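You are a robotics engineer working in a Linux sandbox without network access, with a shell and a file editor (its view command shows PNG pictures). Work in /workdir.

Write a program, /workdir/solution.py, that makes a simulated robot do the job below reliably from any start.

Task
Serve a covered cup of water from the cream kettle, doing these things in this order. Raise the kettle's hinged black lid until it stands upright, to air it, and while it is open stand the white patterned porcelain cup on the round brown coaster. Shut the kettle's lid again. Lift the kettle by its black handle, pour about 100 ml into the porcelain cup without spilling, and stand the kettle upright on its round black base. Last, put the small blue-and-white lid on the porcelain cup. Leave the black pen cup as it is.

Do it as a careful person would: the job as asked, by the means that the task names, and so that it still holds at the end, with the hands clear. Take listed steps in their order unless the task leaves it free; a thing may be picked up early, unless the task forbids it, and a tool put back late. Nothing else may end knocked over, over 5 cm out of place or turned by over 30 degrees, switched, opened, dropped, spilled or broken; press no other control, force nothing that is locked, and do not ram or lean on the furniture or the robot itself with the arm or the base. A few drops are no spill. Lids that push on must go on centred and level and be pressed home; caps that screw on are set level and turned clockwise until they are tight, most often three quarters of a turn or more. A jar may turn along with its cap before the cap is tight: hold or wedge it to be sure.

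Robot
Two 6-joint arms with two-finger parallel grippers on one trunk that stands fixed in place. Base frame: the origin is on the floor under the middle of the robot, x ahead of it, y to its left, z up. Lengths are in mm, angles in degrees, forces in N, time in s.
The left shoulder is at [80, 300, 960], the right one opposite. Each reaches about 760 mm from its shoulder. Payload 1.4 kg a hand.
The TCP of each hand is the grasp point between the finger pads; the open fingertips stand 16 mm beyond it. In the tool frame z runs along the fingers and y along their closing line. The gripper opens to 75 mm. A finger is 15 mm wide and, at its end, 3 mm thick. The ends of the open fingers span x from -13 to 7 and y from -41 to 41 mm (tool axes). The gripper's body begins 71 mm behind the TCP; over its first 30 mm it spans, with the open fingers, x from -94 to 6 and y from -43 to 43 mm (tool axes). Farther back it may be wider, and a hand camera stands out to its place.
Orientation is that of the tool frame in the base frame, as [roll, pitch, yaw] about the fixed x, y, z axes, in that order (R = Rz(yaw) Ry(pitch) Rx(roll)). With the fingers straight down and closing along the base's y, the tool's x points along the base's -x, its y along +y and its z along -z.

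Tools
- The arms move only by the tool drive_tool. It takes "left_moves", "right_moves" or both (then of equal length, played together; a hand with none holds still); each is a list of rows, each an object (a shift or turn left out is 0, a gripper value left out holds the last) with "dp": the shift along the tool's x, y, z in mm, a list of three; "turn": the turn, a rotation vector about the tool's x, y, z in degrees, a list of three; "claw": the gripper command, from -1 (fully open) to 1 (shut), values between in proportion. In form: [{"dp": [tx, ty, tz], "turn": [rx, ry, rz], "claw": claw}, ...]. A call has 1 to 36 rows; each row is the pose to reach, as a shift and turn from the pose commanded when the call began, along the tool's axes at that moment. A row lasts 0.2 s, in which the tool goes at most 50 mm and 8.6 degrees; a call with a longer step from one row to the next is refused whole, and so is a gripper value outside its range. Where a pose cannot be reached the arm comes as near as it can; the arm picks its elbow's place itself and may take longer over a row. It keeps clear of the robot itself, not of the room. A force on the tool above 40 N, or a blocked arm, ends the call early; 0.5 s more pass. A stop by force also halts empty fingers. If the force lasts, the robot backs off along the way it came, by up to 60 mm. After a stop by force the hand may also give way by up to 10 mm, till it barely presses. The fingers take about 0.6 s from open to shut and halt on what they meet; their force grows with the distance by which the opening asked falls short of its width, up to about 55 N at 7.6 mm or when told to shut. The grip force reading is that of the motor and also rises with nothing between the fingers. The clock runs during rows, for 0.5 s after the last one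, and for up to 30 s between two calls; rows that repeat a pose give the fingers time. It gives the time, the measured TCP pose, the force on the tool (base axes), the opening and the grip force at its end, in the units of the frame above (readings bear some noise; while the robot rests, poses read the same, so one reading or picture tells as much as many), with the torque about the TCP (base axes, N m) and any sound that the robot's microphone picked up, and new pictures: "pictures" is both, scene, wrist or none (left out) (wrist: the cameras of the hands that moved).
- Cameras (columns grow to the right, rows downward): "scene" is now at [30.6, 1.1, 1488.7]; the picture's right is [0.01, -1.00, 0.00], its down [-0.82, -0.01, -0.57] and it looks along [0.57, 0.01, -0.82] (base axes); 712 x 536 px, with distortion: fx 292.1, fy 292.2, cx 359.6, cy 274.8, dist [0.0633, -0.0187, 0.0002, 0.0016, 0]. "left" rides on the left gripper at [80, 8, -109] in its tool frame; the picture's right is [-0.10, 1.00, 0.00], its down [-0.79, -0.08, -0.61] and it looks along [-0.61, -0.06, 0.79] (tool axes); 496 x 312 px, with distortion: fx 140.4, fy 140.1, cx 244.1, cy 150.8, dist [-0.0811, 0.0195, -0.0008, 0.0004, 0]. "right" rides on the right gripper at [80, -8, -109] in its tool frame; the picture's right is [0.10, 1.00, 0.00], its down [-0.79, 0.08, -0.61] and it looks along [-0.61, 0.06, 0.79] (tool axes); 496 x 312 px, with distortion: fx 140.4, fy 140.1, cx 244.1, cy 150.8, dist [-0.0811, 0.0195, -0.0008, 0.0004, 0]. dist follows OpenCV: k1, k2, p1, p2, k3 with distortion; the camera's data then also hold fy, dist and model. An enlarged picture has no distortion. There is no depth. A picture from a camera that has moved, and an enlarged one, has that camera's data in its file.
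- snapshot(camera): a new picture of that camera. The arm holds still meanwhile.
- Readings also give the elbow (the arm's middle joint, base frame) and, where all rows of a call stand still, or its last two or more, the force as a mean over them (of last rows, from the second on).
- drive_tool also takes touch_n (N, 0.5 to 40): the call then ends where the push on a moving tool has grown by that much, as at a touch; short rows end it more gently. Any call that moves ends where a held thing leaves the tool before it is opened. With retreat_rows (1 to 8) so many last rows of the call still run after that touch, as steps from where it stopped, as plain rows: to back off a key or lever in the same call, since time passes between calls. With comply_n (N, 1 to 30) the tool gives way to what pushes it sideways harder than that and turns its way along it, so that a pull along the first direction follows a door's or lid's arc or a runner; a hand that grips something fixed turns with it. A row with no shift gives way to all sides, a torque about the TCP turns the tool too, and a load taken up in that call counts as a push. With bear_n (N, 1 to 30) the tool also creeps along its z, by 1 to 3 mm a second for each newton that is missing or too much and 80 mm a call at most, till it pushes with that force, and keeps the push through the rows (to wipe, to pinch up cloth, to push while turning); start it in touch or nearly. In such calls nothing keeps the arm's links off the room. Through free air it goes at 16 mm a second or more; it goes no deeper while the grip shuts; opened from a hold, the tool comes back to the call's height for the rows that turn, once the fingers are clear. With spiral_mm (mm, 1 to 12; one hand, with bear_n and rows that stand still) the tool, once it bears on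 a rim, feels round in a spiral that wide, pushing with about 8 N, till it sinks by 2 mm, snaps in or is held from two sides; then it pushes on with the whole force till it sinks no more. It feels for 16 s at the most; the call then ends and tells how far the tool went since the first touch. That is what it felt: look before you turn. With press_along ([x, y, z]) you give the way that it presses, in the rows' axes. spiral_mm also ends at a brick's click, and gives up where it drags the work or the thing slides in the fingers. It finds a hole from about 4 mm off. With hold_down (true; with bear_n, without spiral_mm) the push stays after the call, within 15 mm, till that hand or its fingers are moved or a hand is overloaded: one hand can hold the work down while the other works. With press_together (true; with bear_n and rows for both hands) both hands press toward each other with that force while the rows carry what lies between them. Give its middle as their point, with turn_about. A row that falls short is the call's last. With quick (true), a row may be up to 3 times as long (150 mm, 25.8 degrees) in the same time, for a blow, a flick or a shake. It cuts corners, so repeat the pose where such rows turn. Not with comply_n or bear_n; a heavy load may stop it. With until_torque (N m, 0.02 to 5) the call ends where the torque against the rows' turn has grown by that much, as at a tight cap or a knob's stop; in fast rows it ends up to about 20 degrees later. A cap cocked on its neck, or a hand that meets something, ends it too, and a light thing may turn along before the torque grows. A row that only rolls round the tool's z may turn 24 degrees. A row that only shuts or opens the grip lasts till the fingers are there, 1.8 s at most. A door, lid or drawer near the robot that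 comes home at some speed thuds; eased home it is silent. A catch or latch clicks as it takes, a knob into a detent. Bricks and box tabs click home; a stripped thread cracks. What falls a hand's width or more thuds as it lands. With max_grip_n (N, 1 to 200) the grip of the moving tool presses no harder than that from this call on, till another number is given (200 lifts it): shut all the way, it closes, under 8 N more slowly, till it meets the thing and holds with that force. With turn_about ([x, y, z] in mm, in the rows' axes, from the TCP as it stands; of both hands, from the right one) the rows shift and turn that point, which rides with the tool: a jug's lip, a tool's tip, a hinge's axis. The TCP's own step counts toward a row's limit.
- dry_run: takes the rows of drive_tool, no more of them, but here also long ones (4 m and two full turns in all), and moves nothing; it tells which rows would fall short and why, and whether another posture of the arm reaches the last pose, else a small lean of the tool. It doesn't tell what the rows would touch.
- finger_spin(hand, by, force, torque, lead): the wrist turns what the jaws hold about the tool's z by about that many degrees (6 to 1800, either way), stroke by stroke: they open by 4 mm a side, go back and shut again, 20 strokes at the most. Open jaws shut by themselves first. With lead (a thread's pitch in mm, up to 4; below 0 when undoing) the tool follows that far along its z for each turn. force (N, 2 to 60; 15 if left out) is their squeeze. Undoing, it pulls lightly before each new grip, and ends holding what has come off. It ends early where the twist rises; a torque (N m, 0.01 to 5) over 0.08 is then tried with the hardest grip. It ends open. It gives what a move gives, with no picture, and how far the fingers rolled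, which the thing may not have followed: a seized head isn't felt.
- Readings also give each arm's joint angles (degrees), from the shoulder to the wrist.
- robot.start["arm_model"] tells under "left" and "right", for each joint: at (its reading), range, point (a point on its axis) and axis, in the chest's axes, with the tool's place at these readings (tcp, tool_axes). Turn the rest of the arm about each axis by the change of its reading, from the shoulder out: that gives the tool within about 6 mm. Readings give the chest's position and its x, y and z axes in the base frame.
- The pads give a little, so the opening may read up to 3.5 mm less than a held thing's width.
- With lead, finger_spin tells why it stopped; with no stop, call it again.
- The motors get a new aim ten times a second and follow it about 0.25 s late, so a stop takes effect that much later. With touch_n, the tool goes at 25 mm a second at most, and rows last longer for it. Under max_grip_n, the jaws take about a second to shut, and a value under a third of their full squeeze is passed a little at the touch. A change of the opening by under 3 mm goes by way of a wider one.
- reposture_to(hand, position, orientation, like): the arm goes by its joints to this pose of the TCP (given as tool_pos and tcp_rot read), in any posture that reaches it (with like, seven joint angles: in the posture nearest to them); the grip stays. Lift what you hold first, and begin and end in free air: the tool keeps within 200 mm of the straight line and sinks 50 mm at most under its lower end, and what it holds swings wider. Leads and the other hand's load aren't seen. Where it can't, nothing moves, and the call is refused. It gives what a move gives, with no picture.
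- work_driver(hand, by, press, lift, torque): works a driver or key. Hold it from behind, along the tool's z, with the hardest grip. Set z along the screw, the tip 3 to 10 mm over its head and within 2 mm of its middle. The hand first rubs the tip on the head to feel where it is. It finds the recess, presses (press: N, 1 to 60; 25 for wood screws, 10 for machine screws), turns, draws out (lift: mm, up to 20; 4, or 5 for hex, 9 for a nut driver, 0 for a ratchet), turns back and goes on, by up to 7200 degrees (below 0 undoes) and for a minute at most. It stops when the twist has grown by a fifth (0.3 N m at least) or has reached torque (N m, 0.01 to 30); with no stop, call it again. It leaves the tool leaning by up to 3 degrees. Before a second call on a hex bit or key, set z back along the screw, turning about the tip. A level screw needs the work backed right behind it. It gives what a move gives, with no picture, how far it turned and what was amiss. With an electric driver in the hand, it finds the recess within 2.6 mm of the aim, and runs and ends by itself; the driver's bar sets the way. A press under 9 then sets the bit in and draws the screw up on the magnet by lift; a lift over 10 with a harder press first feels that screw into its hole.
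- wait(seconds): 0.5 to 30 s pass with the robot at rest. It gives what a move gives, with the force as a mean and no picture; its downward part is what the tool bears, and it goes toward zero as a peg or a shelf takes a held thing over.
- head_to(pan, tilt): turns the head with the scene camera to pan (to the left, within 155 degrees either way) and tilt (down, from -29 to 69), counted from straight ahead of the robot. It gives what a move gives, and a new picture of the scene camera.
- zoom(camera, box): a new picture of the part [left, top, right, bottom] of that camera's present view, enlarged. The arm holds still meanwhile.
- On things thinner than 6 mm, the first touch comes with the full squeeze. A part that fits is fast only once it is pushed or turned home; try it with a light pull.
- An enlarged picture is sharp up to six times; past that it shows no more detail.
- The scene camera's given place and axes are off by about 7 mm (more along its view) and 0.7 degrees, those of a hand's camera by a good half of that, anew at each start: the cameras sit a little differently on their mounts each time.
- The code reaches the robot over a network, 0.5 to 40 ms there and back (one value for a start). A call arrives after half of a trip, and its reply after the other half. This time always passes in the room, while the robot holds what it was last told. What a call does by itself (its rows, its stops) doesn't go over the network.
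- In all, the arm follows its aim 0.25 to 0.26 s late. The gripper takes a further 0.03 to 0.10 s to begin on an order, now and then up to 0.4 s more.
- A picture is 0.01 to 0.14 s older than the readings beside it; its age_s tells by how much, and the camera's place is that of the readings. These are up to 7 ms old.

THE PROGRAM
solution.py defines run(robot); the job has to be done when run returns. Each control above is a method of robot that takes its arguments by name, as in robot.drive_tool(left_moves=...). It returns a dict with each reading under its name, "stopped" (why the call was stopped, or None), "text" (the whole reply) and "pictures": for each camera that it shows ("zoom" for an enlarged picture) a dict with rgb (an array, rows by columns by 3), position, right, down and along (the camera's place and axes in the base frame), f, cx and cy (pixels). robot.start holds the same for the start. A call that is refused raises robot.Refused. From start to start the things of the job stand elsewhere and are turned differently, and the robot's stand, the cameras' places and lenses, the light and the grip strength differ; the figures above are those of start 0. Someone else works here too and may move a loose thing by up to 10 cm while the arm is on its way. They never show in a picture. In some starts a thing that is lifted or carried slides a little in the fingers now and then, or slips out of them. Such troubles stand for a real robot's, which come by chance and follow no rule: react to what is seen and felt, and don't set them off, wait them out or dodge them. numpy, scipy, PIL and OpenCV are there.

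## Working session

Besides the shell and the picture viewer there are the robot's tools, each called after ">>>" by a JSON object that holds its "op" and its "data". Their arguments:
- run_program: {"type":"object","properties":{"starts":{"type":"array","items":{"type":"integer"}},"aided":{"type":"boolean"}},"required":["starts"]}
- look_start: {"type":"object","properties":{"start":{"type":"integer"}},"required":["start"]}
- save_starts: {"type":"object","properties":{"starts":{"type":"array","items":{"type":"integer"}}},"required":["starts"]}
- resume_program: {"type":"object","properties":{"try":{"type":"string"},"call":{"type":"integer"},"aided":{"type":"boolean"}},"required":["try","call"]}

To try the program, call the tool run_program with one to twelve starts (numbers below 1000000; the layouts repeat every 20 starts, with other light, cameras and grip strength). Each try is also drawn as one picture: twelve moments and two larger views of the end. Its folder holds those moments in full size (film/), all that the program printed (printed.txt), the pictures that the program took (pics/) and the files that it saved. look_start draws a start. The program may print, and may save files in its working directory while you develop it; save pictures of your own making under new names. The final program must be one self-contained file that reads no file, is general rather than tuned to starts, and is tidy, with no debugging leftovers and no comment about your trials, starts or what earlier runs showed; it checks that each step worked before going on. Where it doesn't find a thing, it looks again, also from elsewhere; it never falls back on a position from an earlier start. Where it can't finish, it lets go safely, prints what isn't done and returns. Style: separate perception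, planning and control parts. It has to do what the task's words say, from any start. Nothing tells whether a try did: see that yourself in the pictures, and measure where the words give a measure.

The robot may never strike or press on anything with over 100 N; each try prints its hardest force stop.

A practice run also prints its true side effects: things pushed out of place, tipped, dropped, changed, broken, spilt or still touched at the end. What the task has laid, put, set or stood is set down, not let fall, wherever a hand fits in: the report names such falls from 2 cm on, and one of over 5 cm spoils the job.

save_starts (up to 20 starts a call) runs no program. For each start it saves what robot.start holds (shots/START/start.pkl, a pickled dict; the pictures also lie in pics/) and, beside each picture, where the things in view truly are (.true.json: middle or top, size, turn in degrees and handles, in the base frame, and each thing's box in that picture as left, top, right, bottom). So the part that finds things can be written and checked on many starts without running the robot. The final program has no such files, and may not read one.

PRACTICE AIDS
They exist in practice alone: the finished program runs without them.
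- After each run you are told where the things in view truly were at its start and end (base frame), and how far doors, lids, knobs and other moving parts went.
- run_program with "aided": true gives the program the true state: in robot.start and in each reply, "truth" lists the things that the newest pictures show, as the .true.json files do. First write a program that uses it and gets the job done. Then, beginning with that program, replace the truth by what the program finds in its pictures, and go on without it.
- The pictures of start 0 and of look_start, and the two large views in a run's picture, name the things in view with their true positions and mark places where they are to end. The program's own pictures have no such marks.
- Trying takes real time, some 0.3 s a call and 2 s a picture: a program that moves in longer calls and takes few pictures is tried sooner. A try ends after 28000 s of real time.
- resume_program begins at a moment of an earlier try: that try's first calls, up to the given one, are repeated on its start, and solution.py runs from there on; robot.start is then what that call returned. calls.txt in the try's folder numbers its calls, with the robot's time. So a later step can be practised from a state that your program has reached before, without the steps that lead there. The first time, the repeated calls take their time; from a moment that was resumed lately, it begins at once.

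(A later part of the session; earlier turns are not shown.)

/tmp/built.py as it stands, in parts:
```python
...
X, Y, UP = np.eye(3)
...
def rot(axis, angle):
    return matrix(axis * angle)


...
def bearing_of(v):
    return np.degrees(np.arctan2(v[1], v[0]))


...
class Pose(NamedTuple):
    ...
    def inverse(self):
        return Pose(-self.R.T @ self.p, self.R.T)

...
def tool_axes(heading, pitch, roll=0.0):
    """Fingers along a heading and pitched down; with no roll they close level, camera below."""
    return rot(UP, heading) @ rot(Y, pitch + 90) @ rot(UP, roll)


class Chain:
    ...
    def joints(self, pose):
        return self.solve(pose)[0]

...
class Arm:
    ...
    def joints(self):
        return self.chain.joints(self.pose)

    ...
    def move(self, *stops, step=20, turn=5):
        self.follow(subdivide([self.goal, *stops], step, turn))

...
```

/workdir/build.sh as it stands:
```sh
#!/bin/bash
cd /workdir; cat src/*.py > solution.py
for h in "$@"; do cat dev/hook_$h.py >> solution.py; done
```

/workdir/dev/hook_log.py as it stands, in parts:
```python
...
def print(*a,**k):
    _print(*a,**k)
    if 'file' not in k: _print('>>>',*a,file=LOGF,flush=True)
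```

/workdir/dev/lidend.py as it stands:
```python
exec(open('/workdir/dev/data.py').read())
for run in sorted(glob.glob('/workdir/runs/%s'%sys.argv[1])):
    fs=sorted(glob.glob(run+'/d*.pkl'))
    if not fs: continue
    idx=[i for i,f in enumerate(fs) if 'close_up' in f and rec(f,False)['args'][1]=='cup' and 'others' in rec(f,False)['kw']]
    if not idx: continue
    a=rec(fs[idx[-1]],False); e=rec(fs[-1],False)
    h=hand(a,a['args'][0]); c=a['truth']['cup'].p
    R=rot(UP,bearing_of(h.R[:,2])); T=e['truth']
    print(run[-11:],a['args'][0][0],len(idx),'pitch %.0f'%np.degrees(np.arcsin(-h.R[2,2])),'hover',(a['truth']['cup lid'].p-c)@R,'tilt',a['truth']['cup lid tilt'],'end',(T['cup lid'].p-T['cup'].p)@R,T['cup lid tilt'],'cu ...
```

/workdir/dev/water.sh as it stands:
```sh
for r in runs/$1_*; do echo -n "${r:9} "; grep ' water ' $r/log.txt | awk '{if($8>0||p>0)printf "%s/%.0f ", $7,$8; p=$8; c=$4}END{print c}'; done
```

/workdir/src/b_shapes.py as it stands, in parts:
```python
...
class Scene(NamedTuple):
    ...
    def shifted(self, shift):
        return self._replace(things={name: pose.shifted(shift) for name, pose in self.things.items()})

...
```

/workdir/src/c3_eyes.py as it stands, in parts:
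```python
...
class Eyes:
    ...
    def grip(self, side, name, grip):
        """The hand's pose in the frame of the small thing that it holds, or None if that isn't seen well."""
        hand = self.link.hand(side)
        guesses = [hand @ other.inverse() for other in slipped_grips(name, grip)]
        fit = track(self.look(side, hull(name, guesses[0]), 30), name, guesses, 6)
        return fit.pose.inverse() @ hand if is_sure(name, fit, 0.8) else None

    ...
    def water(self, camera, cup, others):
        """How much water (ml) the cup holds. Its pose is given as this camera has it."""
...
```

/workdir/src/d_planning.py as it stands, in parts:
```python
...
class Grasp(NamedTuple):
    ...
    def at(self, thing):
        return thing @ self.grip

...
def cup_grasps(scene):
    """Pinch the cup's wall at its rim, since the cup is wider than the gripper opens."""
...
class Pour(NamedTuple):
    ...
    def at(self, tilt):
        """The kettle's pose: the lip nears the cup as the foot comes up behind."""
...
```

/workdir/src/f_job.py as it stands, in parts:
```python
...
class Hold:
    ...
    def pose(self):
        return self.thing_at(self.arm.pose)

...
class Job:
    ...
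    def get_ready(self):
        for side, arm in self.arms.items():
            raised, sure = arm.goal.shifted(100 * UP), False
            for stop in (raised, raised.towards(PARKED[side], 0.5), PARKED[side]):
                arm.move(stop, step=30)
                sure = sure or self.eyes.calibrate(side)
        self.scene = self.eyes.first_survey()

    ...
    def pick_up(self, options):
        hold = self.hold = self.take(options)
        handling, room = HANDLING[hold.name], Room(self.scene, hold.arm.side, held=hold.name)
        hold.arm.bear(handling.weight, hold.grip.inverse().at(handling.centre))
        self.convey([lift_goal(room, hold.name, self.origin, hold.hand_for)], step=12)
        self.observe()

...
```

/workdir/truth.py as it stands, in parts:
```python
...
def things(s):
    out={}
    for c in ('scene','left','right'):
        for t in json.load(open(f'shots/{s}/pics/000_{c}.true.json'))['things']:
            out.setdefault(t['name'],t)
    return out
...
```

>>> {"op": "run_program", "data": {"starts": [60,62,66,69,70,71,73,76,77,63,64,54], "aided": true}}

```text
start 60: the program ran to its end; ended at 387 s after 439 calls; force stops 0; side effects: none; picture: runs/043_start60/film.png
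truly, at the start (base frame, mm): kettle lid middle [711.0, 67.0, 979.0], turned to -0.0 degrees (shut 0.0, open 82.0); porcelain cup middle [737.0, -275.0, 823.0], turned -134.0 degrees; coaster middle [529.0, -86.0, 784.0], turned 170.0 degrees; kettle middle [710.0, 39.0, 878.0], turned -90.0 degrees; kettle base top [800.0, -110.0, 797.0], turned 90.0 degrees; cup lid middle [564.0, -292.0, 796.0], turned 179.0 degrees; pen cup middle [615.0, -435.0, 836.0], turned -90.0 degrees; receipt pad middle [548.0, 513.0, 798.0], turned -98.0 degrees; envelope middle [550.0, 511.0, 794.0], turned -105.0 degrees; envelope middle [551.0, 509.0, 790.0], turned -110.0 degrees; notebook middle [615.0, -485.0, 783.0], turned -90.0 degrees; kettle switch middle [613.0, 15.0, 802.0], turned to -0.0 degrees (shut 0.0, open 14.0); paper stack middle [684.0, 515.0, 784.0], turned -93.0 degrees; tissue roll middle [705.0, 562.0, 839.0], turned -90.0 degrees; brass windmill middle [735.0, -550.0, 921.0], turned -125.0 degrees; windmill rotor middle [722.0, -541.0, 1011.0], turned to 0.0 degrees (shut 0.0, open 360.0)
truly, at the end (base frame, mm): kettle lid middle [795.0, -111.0, 995.0], turned to -0.0 degrees (shut 0.0, open 82.0); porcelain cup middle [533.0, -84.0, 830.0], turned -89.0 degrees; coaster middle [529.0, -86.0, 784.0], turned 170.0 degrees; kettle middle [785.0, -137.0, 894.0], turned -109.0 degrees; cup lid middle [534.0, -81.0, 889.0], turned -158.0 degrees; receipt pad middle [548.0, 513.0, 798.0], turned -98.0 degrees; envelope middle [550.0, 511.0, 794.0], turned -105.0 degrees; envelope middle [551.0, 509.0, 790.0], turned -110.0 degrees; pen cup middle [615.0, -435.0, 836.0], turned -90.0 degrees
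truly, parts that move: kettle lid turns from 0 (shut) to 82 (open) degrees: -0 at the start, -0 to 82 on the way, -0 at the end; kettle switch turns from 0 (shut) to 14 (open) degrees: -0 at the start, -0 to -0 on the way, 0 at the end; windmill rotor turns from 0 (shut) to 360 (open) degrees: 0 at the start, 0 to 0 on the way, 0 at the end; right shallow desk drawer slides from 0 (shut) to 360 (open) mm: 0 at the start, 0 to 0 on the way, 0 at the end; right top desk drawer slides from 0 (shut) to 360 (open) mm: 0 at the start, 0 to 0 on the way, 0 at the end; remote cooler key slides from 0 (shut) to 3 (open) mm: -0 at the start, -0 to -0 on the way, -0 at the end
While trying to stand the cup on the coaster: stopped in row 9 (right hand): the held thing left the tool; the commanded pose is now the measured one.
While trying to put the lid on the cup: the cup lid has been moved.
Done: the covered cup holds about 103 ml.

start 62: the program ran to its end; ended at 378 s after 455 calls; force stops 0; side effects: none; picture: runs/043_start62/film.png
truly, at the start (base frame, mm): kettle lid middle [711.0, 67.0, 979.0], turned to -0.0 degrees (shut 0.0, open 82.0); porcelain cup middle [697.0, -282.0, 823.0], turned 109.0 degrees; coaster middle [531.0, -144.0, 784.0], turned 5.0 degrees; kettle middle [710.0, 39.0, 878.0], turned -90.0 degrees; kettle base top [800.0, -110.0, 797.0], turned 90.0 degrees; cup lid middle [526.0, -287.0, 796.0], turned 94.0 degrees; pen cup middle [615.0, -435.0, 836.0], turned -90.0 degrees; receipt pad middle [548.0, 513.0, 798.0], turned -98.0 degrees; envelope middle [550.0, 511.0, 794.0], turned -105.0 degrees; envelope middle [551.0, 509.0, 790.0], turned -110.0 degrees; notebook middle [615.0, -485.0, 783.0], turned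 -90.0 degrees; kettle switch middle [613.0, 15.0, 802.0], turned to -0.0 degrees (shut 0.0, open 14.0); paper stack middle [684.0, 515.0, 784.0], turned -93.0 degrees; tissue roll middle [705.0, 562.0, 839.0], turned -90.0 degrees; brass windmill middle [735.0, -550.0, 921.0], turned -125.0 degrees; windmill rotor middle [722.0, -541.0, 1011.0], turned to 0.0 degrees (shut 0.0, open 360.0)
truly, at the end (base frame, mm): kettle lid middle [798.0, -112.0, 995.0], turned to -0.0 degrees (shut 0.0, open 82.0); porcelain cup middle [534.0, -140.0, 830.0], turned 124.0 degrees; coaster middle [531.0, -144.0, 784.0], turned 5.0 degrees; kettle middle [792.0, -139.0, 894.0], turned -100.0 degrees; cup lid middle [536.0, -139.0, 889.0], turned 111.0 degrees; receipt pad middle [548.0, 513.0, 798.0], turned -98.0 degrees; envelope middle [550.0, 511.0, 794.0], turned -105.0 degrees; envelope middle [551.0, 509.0, 790.0], turned -110.0 degrees; pen cup middle [615.0, -435.0, 836.0], turned -90.0 degrees
truly, parts that move: kettle lid turns from 0 (shut) to 82 (open) degrees: -0 at the start, -0 to 82 on the way, -0 at the end; kettle switch turns from 0 (shut) to 14 (open) degrees: -0 at the start, -0 to -0 on the way, 0 at the end; windmill rotor turns from 0 (shut) to 360 (open) degrees: 0 at the start, 0 to 0 on the way, 0 at the end; right top desk drawer slides from 0 (shut) to 360 (open) mm: 0 at the start, 0 to 0 on the way, 0 at the end; remote cooler key slides from 0 (shut) to 3 (open) mm: -0 at the start, -0 to -0 on the way, -0 at the end; remote warmer key slides from 0 (shut) to 3 (open) mm: -0 at the start, -0 to -0 on the way, -0 at the end
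Done: the covered cup holds about 105 ml.

start 66: the program ran to its end; ended at 401 s after 458 calls; force stops 0; side effects: none; picture: runs/043_start66/film.png
truly, at the start (base frame, mm): kettle lid middle [711.0, 267.0, 979.0], turned to -0.0 degrees (shut 0.0, open 82.0); porcelain cup middle [664.0, -100.0, 823.0], turned 47.0 degrees; coaster middle [551.0, 41.0, 784.0], turned -10.0 degrees; kettle middle [710.0, 239.0, 878.0], turned -90.0 degrees; kettle base top [800.0, 90.0, 797.0], turned 90.0 degrees; cup lid middle [527.0, -96.0, 796.0], turned 109.0 degrees; pen cup middle [615.0, -235.0, 836.0], turned -90.0 degrees; notebook middle [615.0, -285.0, 783.0], turned -90.0 degrees; kettle switch middle [613.0, 215.0, 802.0], turned to -0.0 degrees (shut 0.0, open 14.0); brass windmill middle [735.0, -350.0, 921.0], turned -125.0 degrees; windmill rotor middle [722.0, -341.0, 1011.0], turned to 0.0 degrees (shut 0.0, open 360.0); right shallow desk drawer middle [735.0, -245.0, 661.0], slid to 0.0 (shut 0.0, open 360.0)
truly, at the end (base frame, mm): kettle lid middle [793.0, 87.0, 995.0], turned to -0.0 degrees (shut 0.0, open 82.0); porcelain cup middle [554.0, 44.0, 830.0], turned 47.0 degrees; coaster middle [551.0, 41.0, 784.0], turned -10.0 degrees; kettle middle [771.0, 69.0, 894.0], turned -140.0 degrees; cup lid middle [555.0, 46.0, 889.0], turned 120.0 degrees
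truly, parts that move: kettle lid turns from 0 (shut) to 82 (open) degrees: -0 at the start, -0 to 82 on the way, -0 at the end; kettle switch turns from 0 (shut) to 14 (open) degrees: -0 at the start, -0 to -0 on the way, 0 at the end; windmill rotor turns from 0 (shut) to 360 (open) degrees: 0 at the start, 0 to 0 on the way, 0 at the end; right shallow desk drawer slides from 0 (shut) to 360 (open) mm: 0 at the start, 0 to 0 on the way, 0 at the end; right top desk drawer slides from 0 (shut) to 360 (open) mm: 0 at the start, 0 to 0 on the way, 0 at the end; remote cooler key slides from 0 (shut) to 3 (open) mm: -0 at the start, -0 to -0 on the way, -0 at the end
Done: the covered cup holds about 94 ml.

start 69: the program ran to its end; ended at 348 s after 408 calls; force stops 0; side effects: none; picture: runs/043_start69/film.png
truly, at the start (base frame, mm): kettle lid middle [711.0, 67.0, 979.0], turned to -0.0 degrees (shut 0.0, open 82.0); porcelain cup middle [737.0, -267.0, 823.0], turned -54.0 degrees; coaster middle [541.0, -110.0, 784.0], turned -15.0 degrees; kettle middle [710.0, 39.0, 878.0], turned -90.0 degrees; kettle base top [800.0, -110.0, 797.0], turned 90.0 degrees; cup lid middle [564.0, -258.0, 796.0], turned -162.0 degrees; pen cup middle [615.0, -435.0, 836.0], turned -90.0 degrees; receipt pad middle [548.0, 513.0, 798.0], turned -98.0 degrees; envelope middle [550.0, 511.0, 794.0], turned -105.0 degrees; envelope middle [551.0, 509.0, 790.0], turned -110.0 degrees; notebook middle [615.0, -485.0, 783.0], turned -90.0 degrees; kettle switch middle [613.0, 15.0, 802.0], turned to -0.0 degrees (shut 0.0, open 14.0); paper stack middle [684.0, 515.0, 784.0], turned -93.0 degrees; tissue roll middle [705.0, 562.0, 839.0], turned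 -90.0 degrees; brass windmill middle [735.0, -550.0, 921.0], turned -125.0 degrees; windmill rotor middle [722.0, -541.0, 1011.0], turned to 0.0 degrees (shut 0.0, open 360.0)
truly, at the end (base frame, mm): kettle lid middle [797.0, -113.0, 995.0], turned to -0.0 degrees (shut 0.0, open 82.0); porcelain cup middle [545.0, -107.0, 830.0], turned -42.0 degrees; coaster middle [541.0, -110.0, 784.0], turned -15.0 degrees; kettle middle [791.0, -140.0, 894.0], turned -101.0 degrees; cup lid middle [546.0, -107.0, 889.0], turned -135.0 degrees; receipt pad middle [548.0, 513.0, 798.0], turned -98.0 degrees; envelope middle [550.0, 511.0, 794.0], turned -105.0 degrees; envelope middle [551.0, 509.0, 790.0], turned -110.0 degrees; pen cup middle [615.0, -435.0, 836.0], turned -90.0 degrees
truly, parts that move: kettle lid turns from 0 (shut) to 82 (open) degrees: -0 at the start, -0 to 82 on the way, -0 at the end; kettle switch turns from 0 (shut) to 14 (open) degrees: -0 at the start, -0 to -0 on the way, 0 at the end; windmill rotor turns from 0 (shut) to 360 (open) degrees: 0 at the start, 0 to 0 on the way, 0 at the end; remote cooler key slides from 0 (shut) to 3 (open) mm: -0 at the start, -0 to -0 on the way, -0 at the end; remote warmer key slides from 0 (shut) to 3 (open) mm: -0 at the start, -0 to -0 on the way, -0 at the end; right top desk drawer slides from 0 (shut) to 360 (open) mm: 0 at the start, 0 to 0 on the way, 0 at the end
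While trying to put the lid on the cup: the cup lid has been moved.
Done: the covered cup holds about 105 ml.

start 70: the program ran to its end; ended at 327 s after 385 calls; force stops 0; side effects: none; picture: runs/043_start70/film.png
truly, at the start (base frame, mm): kettle lid middle [661.0, 117.0, 979.0], turned to -0.0 degrees (shut 0.0, open 82.0); porcelain cup middle [716.0, -235.0, 823.0], turned 155.0 degrees; coaster middle [549.0, -111.0, 784.0], turned 80.0 degrees; kettle middle [660.0, 89.0, 878.0], turned -90.0 degrees; kettle base top [750.0, -60.0, 797.0], turned 90.0 degrees; cup lid middle [536.0, -250.0, 796.0], turned -2.0 degrees; pen cup middle [565.0, -385.0, 836.0], turned -90.0 degrees; notebook middle [565.0, -435.0, 783.0], turned -90.0 degrees; receipt pad middle [498.0, 563.0, 798.0], turned -98.0 degrees; envelope middle [500.0, 561.0, 794.0], turned -105.0 degrees; envelope middle [501.0, 559.0, 790.0], turned -110.0 degrees; kettle switch middle [563.0, 65.0, 802.0], turned to -0.0 degrees (shut 0.0, open 14.0); brass windmill middle [685.0, -500.0, 921.0], turned -125.0 degrees; windmill rotor middle [672.0, -491.0, 1011.0], turned to 0.0 degrees (shut 0.0, open 360.0); paper stack middle [634.0, 565.0, 784.0], turned -93.0 degrees; tissue roll middle [655.0, 612.0, 839.0], turned -90.0 degrees
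truly, at the end (base frame, mm): kettle lid middle [752.0, -66.0, 995.0], turned to -0.0 degrees (shut 0.0, open 82.0); porcelain cup middle [554.0, -107.0, 830.0], turned 172.0 degrees; coaster middle [549.0, -111.0, 784.0], turned 80.0 degrees; kettle middle [756.0, -94.0, 894.0], turned -81.0 degrees; kettle base top [750.0, -60.0, 797.0], turned 90.0 degrees; cup lid middle [554.0, -107.0, 889.0], turned 13.0 degrees; pen cup middle [565.0, -385.0, 836.0], turned -90.0 degrees; receipt pad middle [498.0, 563.0, 798.0], turned -98.0 degrees; envelope middle [500.0, 561.0, 794.0], turned -105.0 degrees; envelope middle [501.0, 559.0, 790.0], turned -110.0 degrees; notebook middle [565.0, -435.0, 783.0], turned -90.0 degrees; windmill rotor middle [672.0, -491.0, 1011.0], turned to 0.0 degrees (shut 0.0, open 360.0)
truly, parts that move: kettle lid turns from 0 (shut) to 82 (open) degrees: -0 at the start, -0 to 82 on the way, -0 at the end; kettle switch turns from 0 (shut) to 14 (open) degrees: -0 at the start, -0 to -0 on the way, 0 at the end; windmill rotor turns from 0 (shut) to 360 (open) degrees: 0 at the start, 0 to 0 on the way, 0 at the end; remote cooler key slides from 0 (shut) to 3 (open) mm: -0 at the start, -0 to -0 on the way, -0 at the end; remote warmer key slides from 0 (shut) to 3 (open) mm: -0 at the start, -0 to -0 on the way, -0 at the end; right top desk drawer slides from 0 (shut) to 360 (open) mm: 0 at the start, 0 to 0 on the way, 0 at the end
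Done: the covered cup holds about 99 ml.

start 71: the program ran to its end; ended at 346 s after 414 calls; force stops 0; side effects: none; picture: runs/043_start71/film.png
truly, at the start (base frame, mm): kettle lid middle [711.0, 67.0, 979.0], turned to -0.0 degrees (shut 0.0, open 82.0); porcelain cup middle [676.0, -264.0, 823.0], turned -173.0 degrees; coaster middle [539.0, -68.0, 784.0], turned 97.0 degrees; kettle middle [710.0, 39.0, 878.0], turned -90.0 degrees; kettle base top [800.0, -110.0, 797.0], turned 90.0 degrees; cup lid middle [550.0, -194.0, 796.0], turned 86.0 degrees; pen cup middle [615.0, -435.0, 836.0], turned -90.0 degrees; receipt pad middle [548.0, 513.0, 798.0], turned -98.0 degrees; envelope middle [550.0, 511.0, 794.0], turned -105.0 degrees; envelope middle [551.0, 509.0, 790.0], turned -110.0 degrees; notebook middle [615.0, -485.0, 783.0], turned -90.0 degrees; kettle switch middle [613.0, 15.0, 802.0], turned to -0.0 degrees (shut 0.0, open 14.0); paper stack middle [684.0, 515.0, 784.0], turned -93.0 degrees; tissue roll middle [705.0, 562.0, 839.0], turned -90.0 degrees; brass windmill middle [735.0, -550.0, 921.0], turned -125.0 degrees; windmill rotor middle [722.0, -541.0, 1011.0], turned to 0.0 degrees (shut 0.0, open 360.0)
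truly, at the end (base frame, mm): kettle lid middle [796.0, -113.0, 995.0], turned to -0.0 degrees (shut 0.0, open 82.0); porcelain cup middle [545.0, -65.0, 830.0], turned -155.0 degrees; coaster middle [539.0, -68.0, 784.0], turned 97.0 degrees; kettle middle [786.0, -139.0, 894.0], turned -110.0 degrees; cup lid middle [547.0, -65.0, 889.0], turned 99.0 degrees; receipt pad middle [548.0, 513.0, 798.0], turned -98.0 degrees; envelope middle [550.0, 511.0, 794.0], turned -105.0 degrees; envelope middle [551.0, 509.0, 790.0], turned -110.0 degrees; pen cup middle [615.0, -435.0, 836.0], turned -90.0 degrees
truly, parts that move: kettle lid turns from 0 (shut) to 82 (open) degrees: -0 at the start, -0 to 82 on the way, -0 at the end; kettle switch turns from 0 (shut) to 14 (open) degrees: -0 at the start, -0 to -0 on the way, 0 at the end; windmill rotor turns from 0 (shut) to 360 (open) degrees: 0 at the start, 0 to 0 on the way, 0 at the end; right shallow desk drawer slides from 0 (shut) to 360 (open) mm: 0 at the start, 0 to 0 on the way, 0 at the end; right top desk drawer slides from 0 (shut) to 360 (open) mm: 0 at the start, 0 to 0 on the way, 0 at the end; remote cooler key slides from 0 (shut) to 3 (open) mm: -0 at the start, -0 to -0 on the way, -0 at the end
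Done: the covered cup holds about 91 ml.

start 73: the program ran to its end; ended at 366 s after 414 calls; force stops 0; side effects: none; picture: runs/043_start73/film.png
truly, at the start (base frame, mm): kettle lid middle [711.0, 67.0, 979.0], turned to -0.0 degrees (shut 0.0, open 82.0); porcelain cup middle [734.0, -268.0, 823.0], turned 21.0 degrees; coaster middle [537.0, -108.0, 784.0], turned 97.0 degrees; kettle middle [710.0, 39.0, 878.0], turned -90.0 degrees; kettle base top [800.0, -110.0, 797.0], turned 90.0 degrees; cup lid middle [557.0, -269.0, 796.0], turned 0.0 degrees; pen cup middle [615.0, -435.0, 836.0], turned -90.0 degrees; receipt pad middle [548.0, 513.0, 798.0], turned -98.0 degrees; envelope middle [550.0, 511.0, 794.0], turned -105.0 degrees; envelope middle [551.0, 509.0, 790.0], turned -110.0 degrees; notebook middle [615.0, -485.0, 783.0], turned -90.0 degrees; kettle switch middle [613.0, 15.0, 802.0], turned to -0.0 degrees (shut 0.0, open 14.0); paper stack middle [684.0, 515.0, 784.0], turned -93.0 degrees; tissue roll middle [705.0, 562.0, 839.0], turned -90.0 degrees; brass windmill middle [735.0, -550.0, 921.0], turned -125.0 degrees; windmill rotor middle [722.0, -541.0, 1011.0], turned to 0.0 degrees (shut 0.0, open 360.0)
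truly, at the end (base frame, mm): kettle lid middle [800.0, -113.0, 995.0], turned to -0.0 degrees (shut 0.0, open 82.0); porcelain cup middle [541.0, -106.0, 830.0], turned 37.0 degrees; coaster middle [537.0, -108.0, 784.0], turned 97.0 degrees; kettle middle [794.0, -141.0, 894.0], turned -100.0 degrees; cup lid middle [542.0, -105.0, 889.0], turned 19.0 degrees; receipt pad middle [548.0, 513.0, 798.0], turned -98.0 degrees; envelope middle [550.0, 511.0, 794.0], turned -105.0 degrees; envelope middle [551.0, 509.0, 790.0], turned -110.0 degrees; pen cup middle [615.0, -435.0, 836.0], turned -90.0 degrees
truly, parts that move: kettle lid turns from 0 (shut) to 82 (open) degrees: -0 at the start, -0 to 82 on the way, -0 at the end; kettle switch turns from 0 (shut) to 14 (open) degrees: -0 at the start, -0 to -0 on the way, 0 at the end; windmill rotor turns from 0 (shut) to 360 (open) degrees: 0 at the start, 0 to 0 on the way, 0 at the end; right shallow desk drawer slides from 0 (shut) to 360 (open) mm: 0 at the start, 0 to 0 on the way, 0 at the end; right top desk drawer slides from 0 (shut) to 360 (open) mm: 0 at the start, 0 to 0 on the way, 0 at the end; remote cooler key slides from 0 (shut) to 3 (open) mm: -0 at the start, -0 to -0 on the way, -0 at the end; remote warmer key slides from 0 (shut) to 3 (open) mm: -0 at the start, -0 to -0 on the way, -0 at the end
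Done: the covered cup holds about 93 ml.

start 76: the program ran to its end; ended at 352 s after 420 calls; force stops 0; side effects: none; picture: runs/043_start76/film.png
truly, at the start (base frame, mm): kettle lid middle [711.0, 67.0, 979.0], turned to -0.0 degrees (shut 0.0, open 82.0); porcelain cup middle [650.0, -262.0, 823.0], turned 7.0 degrees; coaster middle [554.0, -123.0, 784.0], turned 90.0 degrees; kettle middle [710.0, 39.0, 878.0], turned -90.0 degrees; kettle base top [800.0, -110.0, 797.0], turned 90.0 degrees; cup lid middle [541.0, -240.0, 796.0], turned -179.0 degrees; pen cup middle [615.0, -435.0, 836.0], turned -90.0 degrees; receipt pad middle [548.0, 513.0, 798.0], turned -98.0 degrees; envelope middle [550.0, 511.0, 794.0], turned -105.0 degrees; envelope middle [551.0, 509.0, 790.0], turned -110.0 degrees; notebook middle [615.0, -485.0, 783.0], turned -90.0 degrees; kettle switch middle [613.0, 15.0, 802.0], turned to -0.0 degrees (shut 0.0, open 14.0); paper stack middle [684.0, 515.0, 784.0], turned -93.0 degrees; tissue roll middle [705.0, 562.0, 839.0], turned -90.0 degrees; brass windmill middle [735.0, -550.0, 921.0], turned -125.0 degrees; windmill rotor middle [722.0, -541.0, 1011.0], turned to 0.0 degrees (shut 0.0, open 360.0)
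truly, at the end (base frame, mm): kettle lid middle [794.0, -112.0, 995.0], turned to -0.0 degrees (shut 0.0, open 82.0); porcelain cup middle [557.0, -122.0, 830.0], turned 37.0 degrees; coaster middle [554.0, -123.0, 784.0], turned 90.0 degrees; kettle middle [784.0, -138.0, 894.0], turned -111.0 degrees; cup lid middle [560.0, -121.0, 889.0], turned 178.0 degrees; receipt pad middle [548.0, 513.0, 798.0], turned -98.0 degrees; envelope middle [550.0, 511.0, 794.0], turned -105.0 degrees; envelope middle [551.0, 509.0, 790.0], turned -110.0 degrees; pen cup middle [615.0, -435.0, 836.0], turned -90.0 degrees
truly, parts that move: kettle lid turns from 0 (shut) to 82 (open) degrees: -0 at the start, -0 to 82 on the way, -0 at the end; kettle switch turns from 0 (shut) to 14 (open) degrees: -0 at the start, -0 to -0 on the way, 0 at the end; windmill rotor turns from 0 (shut) to 360 (open) degrees: 0 at the start, 0 to 0 on the way, 0 at the end; right shallow desk drawer slides from 0 (shut) to 360 (open) mm: 0 at the start, 0 to 0 on the way, 0 at the end; right top desk drawer slides from 0 (shut) to 360 (open) mm: 0 at the start, 0 to 0 on the way, 0 at the end; remote cooler key slides from 0 (shut) to 3 (open) mm: -0 at the start, -0 to -0 on the way, -0 at the end
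Done: the covered cup holds about 91 ml.

start 77: the program ran to its end; ended at 357 s after 414 calls; force stops 0; side effects: none; picture: runs/043_start77/film.png
truly, at the start (base frame, mm): kettle lid middle [661.0, 217.0, 979.0], turned to -0.0 degrees (shut 0.0, open 82.0); porcelain cup middle [643.0, -145.0, 823.0], turned -26.0 degrees; coaster middle [550.0, 20.0, 784.0], turned -90.0 degrees; kettle middle [660.0, 189.0, 878.0], turned -90.0 degrees; kettle base top [750.0, 40.0, 797.0], turned 90.0 degrees; cup lid middle [489.0, -133.0, 796.0], turned -20.0 degrees; pen cup middle [565.0, -285.0, 836.0], turned -90.0 degrees; notebook middle [565.0, -335.0, 783.0], turned -90.0 degrees; kettle switch middle [563.0, 165.0, 802.0], turned to -0.0 degrees (shut 0.0, open 14.0); brass windmill middle [685.0, -400.0, 921.0], turned -125.0 degrees; windmill rotor middle [672.0, -391.0, 1011.0], turned to 0.0 degrees (shut 0.0, open 360.0); envelope middle [501.0, 659.0, 790.0], turned -110.0 degrees; envelope middle [500.0, 661.0, 794.0], turned -105.0 degrees; receipt pad middle [498.0, 663.0, 798.0], turned -98.0 degrees; right top desk drawer middle [675.0, -295.0, 534.0], slid to 0.0 (shut 0.0, open 360.0); kettle base middle [750.0, 40.0, 791.0], turned -90.0 degrees
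truly, at the end (base frame, mm): kettle lid middle [747.0, 34.0, 995.0], turned to -0.0 degrees (shut 0.0, open 82.0); porcelain cup middle [552.0, 23.0, 830.0], turned -5.0 degrees; coaster middle [550.0, 20.0, 784.0], turned -90.0 degrees; kettle middle [728.0, 13.0, 894.0], turned -131.0 degrees; cup lid middle [552.0, 23.0, 889.0], turned -7.0 degrees; pen cup middle [565.0, -285.0, 836.0], turned -90.0 degrees; notebook middle [565.0, -335.0, 783.0], turned -90.0 degrees; windmill rotor middle [672.0, -391.0, 1011.0], turned to 0.0 degrees (shut 0.0, open 360.0); receipt pad middle [498.0, 663.0, 798.0], turned -98.0 degrees; envelope middle [500.0, 661.0, 794.0], turned -105.0 degrees; envelope middle [501.0, 659.0, 790.0], turned -110.0 degrees
truly, parts that move: kettle lid turns from 0 (shut) to 82 (open) degrees: -0 at the start, -0 to 82 on the way, -0 at the end; kettle switch turns from 0 (shut) to 14 (open) degrees: -0 at the start, -0 to -0 on the way, 0 at the end; windmill rotor turns from 0 (shut) to 360 (open) degrees: 0 at the start, 0 to 0 on the way, 0 at the end; right top desk drawer slides from 0 (shut) to 360 (open) mm: 0 at the start, 0 to 0 on the way, 0 at the end; remote cooler key slides from 0 (shut) to 3 (open) mm: -0 at the start, -0 to -0 on the way, -0 at the end
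Done: the covered cup holds about 98 ml.

start 63: the program ran to its end; ended at 405 s after 453 calls; force stops 0; side effects: none; picture: runs/043_start63/film.png
truly, at the start (base frame, mm): kettle lid middle [661.0, 317.0, 979.0], turned to -0.0 degrees (shut 0.0, open 82.0); porcelain cup middle [626.0, 38.0, 823.0], turned 7.0 degrees; coaster middle [480.0, 161.0, 784.0], turned -138.0 degrees; kettle middle [660.0, 289.0, 878.0], turned -90.0 degrees; kettle base top [790.0, 74.0, 797.0], turned 180.0 degrees; cup lid middle [516.0, -15.0, 796.0], turned 9.0 degrees; kettle switch middle [563.0, 265.0, 802.0], turned to -0.0 degrees (shut 0.0, open 14.0); notebook middle [565.0, -235.0, 783.0], turned -90.0 degrees; pen cup middle [565.0, -185.0, 836.0], turned -90.0 degrees; brass windmill middle [685.0, -300.0, 921.0], turned -125.0 degrees; windmill rotor middle [672.0, -291.0, 1011.0], turned to 0.0 degrees (shut 0.0, open 360.0); guardian lion middle [785.0, -404.0, 907.0], turned 2.0 degrees; sample album middle [825.0, -350.0, 807.0], turned -93.0 degrees
truly, at the end (base frame, mm): kettle lid middle [784.0, 72.0, 995.0], turned to -0.0 degrees (shut 0.0, open 82.0); porcelain cup middle [483.0, 160.0, 830.0], turned 14.0 degrees; coaster middle [480.0, 161.0, 784.0], turned -138.0 degrees; kettle middle [762.0, 54.0, 894.0], turned -139.0 degrees; cup lid middle [483.0, 159.0, 889.0], turned 28.0 degrees; pen cup middle [565.0, -185.0, 836.0], turned -90.0 degrees; notebook middle [565.0, -235.0, 783.0], turned -90.0 degrees; windmill rotor middle [672.0, -291.0, 1011.0], turned to 0.0 degrees (shut 0.0, open 360.0)
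truly, parts that move: kettle lid turns from 0 (shut) to 82 (open) degrees: -0 at the start, -0 to 82 on the way, -0 at the end; kettle switch turns from 0 (shut) to 14 (open) degrees: -0 at the start, -0 to -0 on the way, 0 at the end; windmill rotor turns from 0 (shut) to 360 (open) degrees: 0 at the start, 0 to 0 on the way, 0 at the end; right top desk drawer slides from 0 (shut) to 360 (open) mm: 0 at the start, 0 to 0 on the way, 0 at the end; remote cooler key slides from 0 (shut) to 3 (open) mm: -0 at the start, -0 to -0 on the way, -0 at the end
While trying to put the lid on the cup: stopped in row 4 (left hand): the held thing left the tool; the commanded pose is now the measured one.
Done: the covered cup holds about 91 ml.

start 64: the program ran to its end; ended at 324 s after 387 calls; force stops 0; side effects: none; picture: runs/043_start64/film.png
truly, at the start (base frame, mm): kettle lid middle [661.0, 167.0, 979.0], turned to -0.0 degrees (shut 0.0, open 82.0); porcelain cup middle [634.0, -179.0, 823.0], turned -77.0 degrees; coaster middle [550.0, -30.0, 784.0], turned -90.0 degrees; kettle middle [660.0, 139.0, 878.0], turned -90.0 degrees; kettle base top [750.0, -10.0, 797.0], turned 90.0 degrees; cup lid middle [500.0, -150.0, 796.0], turned 4.0 degrees; pen cup middle [565.0, -335.0, 836.0], turned -90.0 degrees; notebook middle [565.0, -385.0, 783.0], turned -90.0 degrees; kettle switch middle [563.0, 115.0, 802.0], turned to -0.0 degrees (shut 0.0, open 14.0); brass windmill middle [685.0, -450.0, 921.0], turned -125.0 degrees; windmill rotor middle [672.0, -441.0, 1011.0], turned to 0.0 degrees (shut 0.0, open 360.0); envelope middle [501.0, 609.0, 790.0], turned -110.0 degrees; envelope middle [500.0, 611.0, 794.0], turned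 -105.0 degrees; receipt pad middle [498.0, 613.0, 798.0], turned -98.0 degrees; paper stack middle [634.0, 615.0, 784.0], turned -93.0 degrees; tissue roll middle [655.0, 662.0, 839.0], turned -90.0 degrees
truly, at the end (base frame, mm): kettle lid middle [752.0, -15.0, 995.0], turned to -0.0 degrees (shut 0.0, open 82.0); porcelain cup middle [552.0, -28.0, 830.0], turned -56.0 degrees; coaster middle [550.0, -30.0, 784.0], turned -90.0 degrees; kettle middle [760.0, -41.0, 894.0], turned -72.0 degrees; cup lid middle [554.0, -26.0, 889.0], turned 14.0 degrees; pen cup middle [565.0, -335.0, 836.0], turned -90.0 degrees; notebook middle [565.0, -385.0, 783.0], turned -90.0 degrees; receipt pad middle [498.0, 613.0, 798.0], turned -98.0 degrees; envelope middle [500.0, 611.0, 794.0], turned -105.0 degrees; envelope middle [501.0, 609.0, 790.0], turned -110.0 degrees; windmill rotor middle [672.0, -441.0, 1011.0], turned to 0.0 degrees (shut 0.0, open 360.0)
truly, parts that move: kettle lid turns from 0 (shut) to 82 (open) degrees: -0 at the start, -0 to 82 on the way, -0 at the end; kettle switch turns from 0 (shut) to 14 (open) degrees: -0 at the start, -0 to -0 on the way, 0 at the end; windmill rotor turns from 0 (shut) to 360 (open) degrees: 0 at the start, 0 to 0 on the way, 0 at the end; right top desk drawer slides from 0 (shut) to 360 (open) mm: 0 at the start, 0 to 0 on the way, 0 at the end; remote cooler key slides from 0 (shut) to 3 (open) mm: -0 at the start, -0 to -0 on the way, -0 at the end; remote warmer key slides from 0 (shut) to 3 (open) mm: -0 at the start, -0 to -0 on the way, -0 at the end; remote power key slides from 0 (shut) to 3 (open) mm: -0 at the start, -0 to -0 on the way, -0 at the end
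Done: the covered cup holds about 100 ml.

start 54: the program ran to its end; ended at 340 s after 407 calls; force stops 0; side effects: none; picture: runs/043_start54/film.png
truly, at the start (base frame, mm): kettle lid middle [711.0, 67.0, 979.0], turned to -0.0 degrees (shut 0.0, open 82.0); porcelain cup middle [765.0, -258.0, 823.0], turned 174.0 degrees; coaster middle [528.0, -121.0, 784.0], turned -142.0 degrees; kettle middle [710.0, 39.0, 878.0], turned -90.0 degrees; kettle base top [800.0, -110.0, 797.0], turned 90.0 degrees; cup lid middle [575.0, -276.0, 796.0], turned 7.0 degrees; pen cup middle [615.0, -435.0, 836.0], turned -90.0 degrees; receipt pad middle [548.0, 513.0, 798.0], turned -98.0 degrees; envelope middle [550.0, 511.0, 794.0], turned -105.0 degrees; envelope middle [551.0, 509.0, 790.0], turned -110.0 degrees; notebook middle [615.0, -485.0, 783.0], turned -90.0 degrees; kettle switch middle [613.0, 15.0, 802.0], turned to -0.0 degrees (shut 0.0, open 14.0); paper stack middle [684.0, 515.0, 784.0], turned -93.0 degrees; tissue roll middle [705.0, 562.0, 839.0], turned -90.0 degrees; brass windmill middle [735.0, -550.0, 921.0], turned -125.0 degrees; windmill rotor middle [722.0, -541.0, 1011.0], turned to 0.0 degrees (shut 0.0, open 360.0)
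truly, at the end (base frame, mm): kettle lid middle [797.0, -114.0, 995.0], turned to -0.0 degrees (shut 0.0, open 82.0); porcelain cup middle [533.0, -119.0, 830.0], turned 177.0 degrees; coaster middle [528.0, -121.0, 784.0], turned -142.0 degrees; kettle middle [786.0, -140.0, 894.0], turned -110.0 degrees; cup lid middle [535.0, -120.0, 889.0], turned 24.0 degrees; receipt pad middle [548.0, 513.0, 798.0], turned -98.0 degrees; envelope middle [550.0, 511.0, 794.0], turned -105.0 degrees; envelope middle [551.0, 509.0, 790.0], turned -110.0 degrees; pen cup middle [615.0, -435.0, 836.0], turned -90.0 degrees
truly, parts that move: kettle lid turns from 0 (shut) to 82 (open) degrees: -0 at the start, -0 to 82 on the way, -0 at the end; kettle switch turns from 0 (shut) to 14 (open) degrees: -0 at the start, -0 to -0 on the way, 0 at the end; windmill rotor turns from 0 (shut) to 360 (open) degrees: 0 at the start, 0 to 0 on the way, 0 at the end; right shallow desk drawer slides from 0 (shut) to 360 (open) mm: 0 at the start, 0 to 0 on the way, 0 at the end; remote cooler key slides from 0 (shut) to 3 (open) mm: -0 at the start, -0 to -0 on the way, -0 at the end; right top desk drawer slides from 0 (shut) to 360 (open) mm: 0 at the start, 0 to 0 on the way, 0 at the end
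Done: the covered cup holds about 100 ml.
```

```bash
cd /workdir; bash dev/water.sh 043; bash dev/water.sh 042; python dev/lidend.py '04[23]_start*' | cut -c1-170; grep -h calibrate runs/043*/log.txt | awk '{print $5}' | tr '\n' ' '
```

```text
start54 82.0/23 83.3/49 84.5/65 84.9/88 67.3/100 scene
start60 82.5/16 83.3/47 84.6/71 84.9/91 67.5/103 scene
start62 82.0/8 83.0/41 83.5/60 84.9/75 85.1/94 67.1/105 scene
start63 82.7/38 84.0/55 84.3/80 67.2/91 right
start64 83.1/44 84.6/66 85.3/88 68.7/100 scene
start66 82.5/49 84.4/63 84.3/84 66.6/94 right
start69 82.6/31 84.0/53 84.8/73 84.6/97 67.8/105 scene
start70 83.0/41 84.1/59 85.3/84 68.0/99 scene
start71 83.7/55 84.6/81 67.4/91 scene
start73 83.3/40 84.2/65 84.6/85 67.6/93 scene
start76 82.9/41 83.8/61 84.6/83 67.6/91 scene
start77 83.3/42 84.6/64 84.8/85 68.8/98 right
start24 82.9/28 84.8/55 85.7/84 68.2/103 scene
start34 83.7/53 84.6/69 85.4/92 67.7/104 scene
042_start24 r 2 pitch 41 hover [  0.5   0.9 102.5] tilt 0 end [ 1.4  2.7 85.5] 0 cup moved [0. 0. 0.] kettle [-5.  -1.  15.9] 0.3 -0.0
042_start34 r 2 pitch 58 hover [  0.9  -0.4 102.5] tilt 0 end [ 2.2  0.1 85.5] 0 cup moved [0. 0. 0.] kettle [-3.8  0.3 16. ] 0.4 -0.0
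043_start54 r 2 pitch 58 hover [  0.9  -0.4 103.5] tilt 0 end [ 1.4 -1.7 85.5] 0 cup moved [0. 0. 0.] kettle [-3.5 -0.7 15.9] 0.3 -0.0
043_start60 r 2 pitch 56 hover [  0.9   1.8 102.5] tilt 0 end [ 2.3  2.2 85.5] 0 cup moved [ 0.9 -0.5  0. ] kettle [-4.5  2.4 15.9] 0.2 -0.0
043_start62 r 2 pitch 53 hover [  0.    0.  101.5] tilt 0 end [ 2.2  0.3 85.5] 0 cup moved [0. 0. 0.] kettle [-2.9  1.8 15.9] 0.2 -0.0
043_start63 l 2 pitch 44 hover [  0.    0.  103.5] tilt 0 end [ 0.3 -1.  85.5] 0 cup moved [0. 0. 0.] kettle [-5.   0.9 15.8] 0.4 -0.0
043_start64 r 2 pitch 51 hover [ -0.4   1.4 102.5] tilt 0 end [ 2.7  0.8 85.5] 0 cup moved [0. 0. 0.] kettle [ 0.7 -1.5 15.9] 0.3 -0.0
043_start66 r 2 pitch 48 hover [  2.6   1.8 102.5] tilt 0 end [ 2.   1.  85.5] 0 cup moved [0. 0. 0.] kettle [-3.8 -1.  15.9] 0.2 -0.0
043_start69 r 2 pitch 53 hover [  0.8   1.8 102.5] tilt 0 end [ 0.9 -0.4 85.5] 0 cup moved [0. 0. 0.] kettle [-3.8  0.9 16.1] 0.2 -0.0
043_start70 r 2 pitch 52 hover [ -0.4  -0.9 102.5] tilt 0 end [ 0.   0.  85.5] 0 cup moved [0. 0. 0.] kettle [ 1.7 -3.  15.9] 0.3 -0.0
043_start71 r 2 pitch 58 hover [ -0.1   2.2 102.5] tilt 0 end [ 1.8 -0.8 85.5] 0 cup moved [0. 0. 0.] kettle [-3.5  0.2 15.8] 0.2 -0.0
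043_start73 r 2 pitch 57 hover [ -0.9   0.5 102.5] tilt 0 end [ 1.3  0.4 85.5] 0 cup moved [0. 0. 0.] kettle [-0.7 -0.4 15.8] 0.3 -0.0
043_start76 r 2 pitch 57 hover [  0.9  -0.4 104.5] tilt 0 end [ 3.2 -0.2 85.5] 0 cup moved [0. 0. 0.] kettle [-4.6  1.2 15.9] 0.2 -0.0
043_start77 r 2 pitch 44 hover [  0.3   2.2 100.5] tilt 0 end [ 0.   0.  85.5] 0 cup moved [0. 0. 0.] kettle [-1.4 -3.2 15.8] 0.2 -0.0
0.97/1.00 0.91/1.00 0.95/1.00 0.91/1.00 0.98/1.00 0.96/1.00 0.98/1.00 0.75/1.00 0.83/1.00 0.92/1.00 0.94/1.00 0.95/1.00 0.98/1.00 0.97/1.00 0.96/1.00 0.93/1.00 0.71/1.00 0.96/1.00 0.97/1.00 0.91/1.00 0.95/1.00 0.88/1.00 0.98/1.00 0.81/1.00 0.96/1.00 0.91/1.00 
```

```bash
cd /workdir; cat > dev/hook_dump.py <<'EOF'


def run(robot):
    class Wrap:
        def __getattr__(s, n): return getattr(robot, n)
    w = Wrap(); w.start = robot.drive_tool(left_moves=[{'claw': -1}] * 3, right_moves=[{'claw': -1}] * 3, pictures='both')
    job = Job(w); job.get_ready()
    print('gauge', job.eyes.water('scene', job.scene.things['cup'], job.scene.things))
    job.pick_up([o for o in cup_grasps(job.scene) if o[2].grip.R[2, 2] > -0.6])
    hold = job.hold; arm = hold.arm
    up = arm.goal.shifted(110 * UP - 60 * X); arm.move(up)
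    print('gauge after lift', arm.width)
    q = arm.chain.joints(up); sign = np.sign(up.inverse().at(hold.pose.at([0, 0, 40]))[1])
    level = Pose(up.p, tool_axes(bearing_of(up.R[:, 2]), 5))
    arm.move(level)
    R = level.R
    arm.move(*[Pose(level.p, R @ rot(UP, -sign * a)) for a in (40, 80, 112)])
    robot.wait(seconds=5)
    arm.move(*[Pose(level.p, R @ rot(UP, sign * a)) for a in (-80, -40, 0, 40, 80, 112)])
    robot.wait(seconds=5)
EOF
./build.sh dump; for s in 71 63 62; do echo $s; grep -n -B2 -m1 -A0 "close_up .* cup lid" runs/043_start$s/log.txt | cut -c1-120;  awk '/close_up .* cup lid/{exit} /#[0-9]+ .* driv/{a=b;b=c;c=d;d=$0} END{print a;print b;print c}' runs/043_start$s/log.txt | cut -c1-100; done
```

```text
71
320-    #364 309.1 driv r [ 536.9 -195.7  854.1] F [-3.9 -1.6  0.9] w 43.9 0.1  
321-d106 309.1 confirm cup lid scene 0.97/0.74 at [ 562.1 -192.4  779.5] err [12.1  1.6 -0.5] 0.1s 
322:d107 309.1 close_up right cup lid 0.83/1.00 moved [-11.3  -3.5  -8. ] [-1.2  2.5  0. ] 0.1s 
    #355 297.4 driv r [ 709.6 -142.1  957.6] F [ 5.4  1.7 -1.4] w 45.8 0.0  
    #356 303.1 driv r [ 239.9 -391.  1032.3] F [0.  0.2 0.1] w 45.8 0.0  
    #363 305.3 driv r [ 239.8 -390.5 1032.3] F [ 1.1 -0.7  1.2] w 43.9 0.0  
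63
329-    #376 337.0 driv l [491.2  -3.8 853.2] F [-0.2  0.1  2.4] w 44.3 0.0  
330-d109 337.0 confirm cup lid scene 0.95/0.70 at [510.5 -16.1 777.7] err [-5.5 -1.1 -2.3] 0.1s 
331:d110 337.0 close_up left cup lid 0.85/1.00 moved [ 3.8 -3.7  4.2] [ 0.3 -2.1 -0. ] 0.1s 
    #367 323.5 driv l [672.8  85.5 974.9] F [ 5.2 -2.7 -2.1] w 46.5 0.1  
    #368 329.6 driv l [ 239.6  389.5 1030.3] F [1.8 0.5 2.5] w 46.5 0.1  
    #375 332.0 driv l [ 238.6  389.5 1030.2] F [ 1.6 -0.1  1. ] w 44.3 0.0  
62
357-    #405 340.4 driv r [ 507.3 -286.4  853.9] F [-1.7 -0.1  1.7] w 43.9 0.0  
358-d110 340.4 confirm cup lid scene 0.98/0.79 at [ 528.8 -284.4  778.6] err [ 2.8  2.6 -1.4] 0.1s 
359:d111 340.4 close_up right cup lid 0.83/1.00 moved [-3.  -0.9  4.1] [-0.9 -1.9  0. ] 0.1s 
    #396 328.7 driv r [ 692.6 -166.4  971.7] F [ 4.9  1.5 -1.8] w 46.1 0.1  
    #397 335.1 driv r [ 240.  -390.6 1030.6] F [3.1 0.8 2.4] w 46.1 0.0  
    #404 336.9 driv r [ 239.  -389.7 1030.3] F [2.  0.  1.9] w 43.9 0.0  
```

>>> {"op": "resume_program", "data": {"try": "043_start71", "call": 356}}

```text
start 71: the program crashed; ended at 304 s after 1 calls; force stops 0; side effects: none; picture: runs/044_start71/film.png
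truly, at the start (base frame, mm): kettle lid middle [711.0, 67.0, 979.0], turned to -0.0 degrees (shut 0.0, open 82.0); porcelain cup middle [676.0, -264.0, 823.0], turned -173.0 degrees; coaster middle [539.0, -68.0, 784.0], turned 97.0 degrees; kettle middle [710.0, 39.0, 878.0], turned -90.0 degrees; kettle base top [800.0, -110.0, 797.0], turned 90.0 degrees; cup lid middle [550.0, -194.0, 796.0], turned 86.0 degrees; pen cup middle [615.0, -435.0, 836.0], turned -90.0 degrees; receipt pad middle [548.0, 513.0, 798.0], turned -98.0 degrees; envelope middle [550.0, 511.0, 794.0], turned -105.0 degrees; envelope middle [551.0, 509.0, 790.0], turned -110.0 degrees; notebook middle [615.0, -485.0, 783.0], turned -90.0 degrees; kettle switch middle [613.0, 15.0, 802.0], turned to -0.0 degrees (shut 0.0, open 14.0); paper stack middle [684.0, 515.0, 784.0], turned -93.0 degrees; tissue roll middle [705.0, 562.0, 839.0], turned -90.0 degrees; brass windmill middle [735.0, -550.0, 921.0], turned -125.0 degrees; windmill rotor middle [722.0, -541.0, 1011.0], turned to 0.0 degrees (shut 0.0, open 360.0)
truly, at the end (base frame, mm): kettle lid middle [796.0, -113.0, 995.0], turned to -0.0 degrees (shut 0.0, open 82.0); porcelain cup middle [545.0, -65.0, 830.0], turned -155.0 degrees; coaster middle [539.0, -68.0, 784.0], turned 97.0 degrees; kettle middle [786.0, -139.0, 894.0], turned -110.0 degrees; cup lid middle [550.0, -194.0, 796.0], turned 86.0 degrees; receipt pad middle [548.0, 513.0, 798.0], turned -98.0 degrees; envelope middle [550.0, 511.0, 794.0], turned -105.0 degrees; envelope middle [551.0, 509.0, 790.0], turned -110.0 degrees; pen cup middle [615.0, -435.0, 836.0], turned -90.0 degrees
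truly, parts that move: kettle lid turns from 0 (shut) to 82 (open) degrees: -0 at the start, -0 to 82 on the way, -0 at the end; kettle switch turns from 0 (shut) to 14 (open) degrees: -0 at the start, -0 to -0 on the way, 0 at the end; windmill rotor turns from 0 (shut) to 360 (open) degrees: 0 at the start, 0 to 0 on the way, 0 at the end; right shallow desk drawer slides from 0 (shut) to 360 (open) mm: 0 at the start, 0 to 0 on the way, 0 at the end; right top desk drawer slides from 0 (shut) to 360 (open) mm: 0 at the start, 0 to 0 on the way, 0 at the end
Traceback (most recent call last):
  File "solution.py", line 1803, in run
    job = Job(w); job.get_ready()
                  ~~~~~~~~~~~~~^^
  File "solution.py", line 1560, in get_ready
    arm.move(stop, step=30)
    ~~~~~~~~^^^^^^^^^^^^^^^
  File "solution.py", line 1356, in move
    self.follow(subdivide([self.goal, *stops], step, turn))
    ~~~~~~~~~~~^^^^^^^^^^^^^^^^^^^^^^^^^^^^^^^^^^^^^^^^^^^^
  File "solution.py", line 1353, in follow
    self.send([self.aim(pose) for pose in way])
               ~~~~~~~~^^^^^^
  File "solution.py", line 1306, in aim
    goal = self.reachable(goal)
  File "solution.py", line 1301, in reachable
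    raise Trouble(f"the {self.side} arm does not reach")
<run_path>.Trouble: the left arm does not reach
```

```bash
cd /workdir; sed -i 's/job = Job(w); job.get_ready()/job = Job(w); [job.eyes.calibrate(s) for s in SIDES]; job.scene = job.eyes.first_survey()/' dev/hook_dump.py; ./build.sh dump
```

```text
(no output)
```

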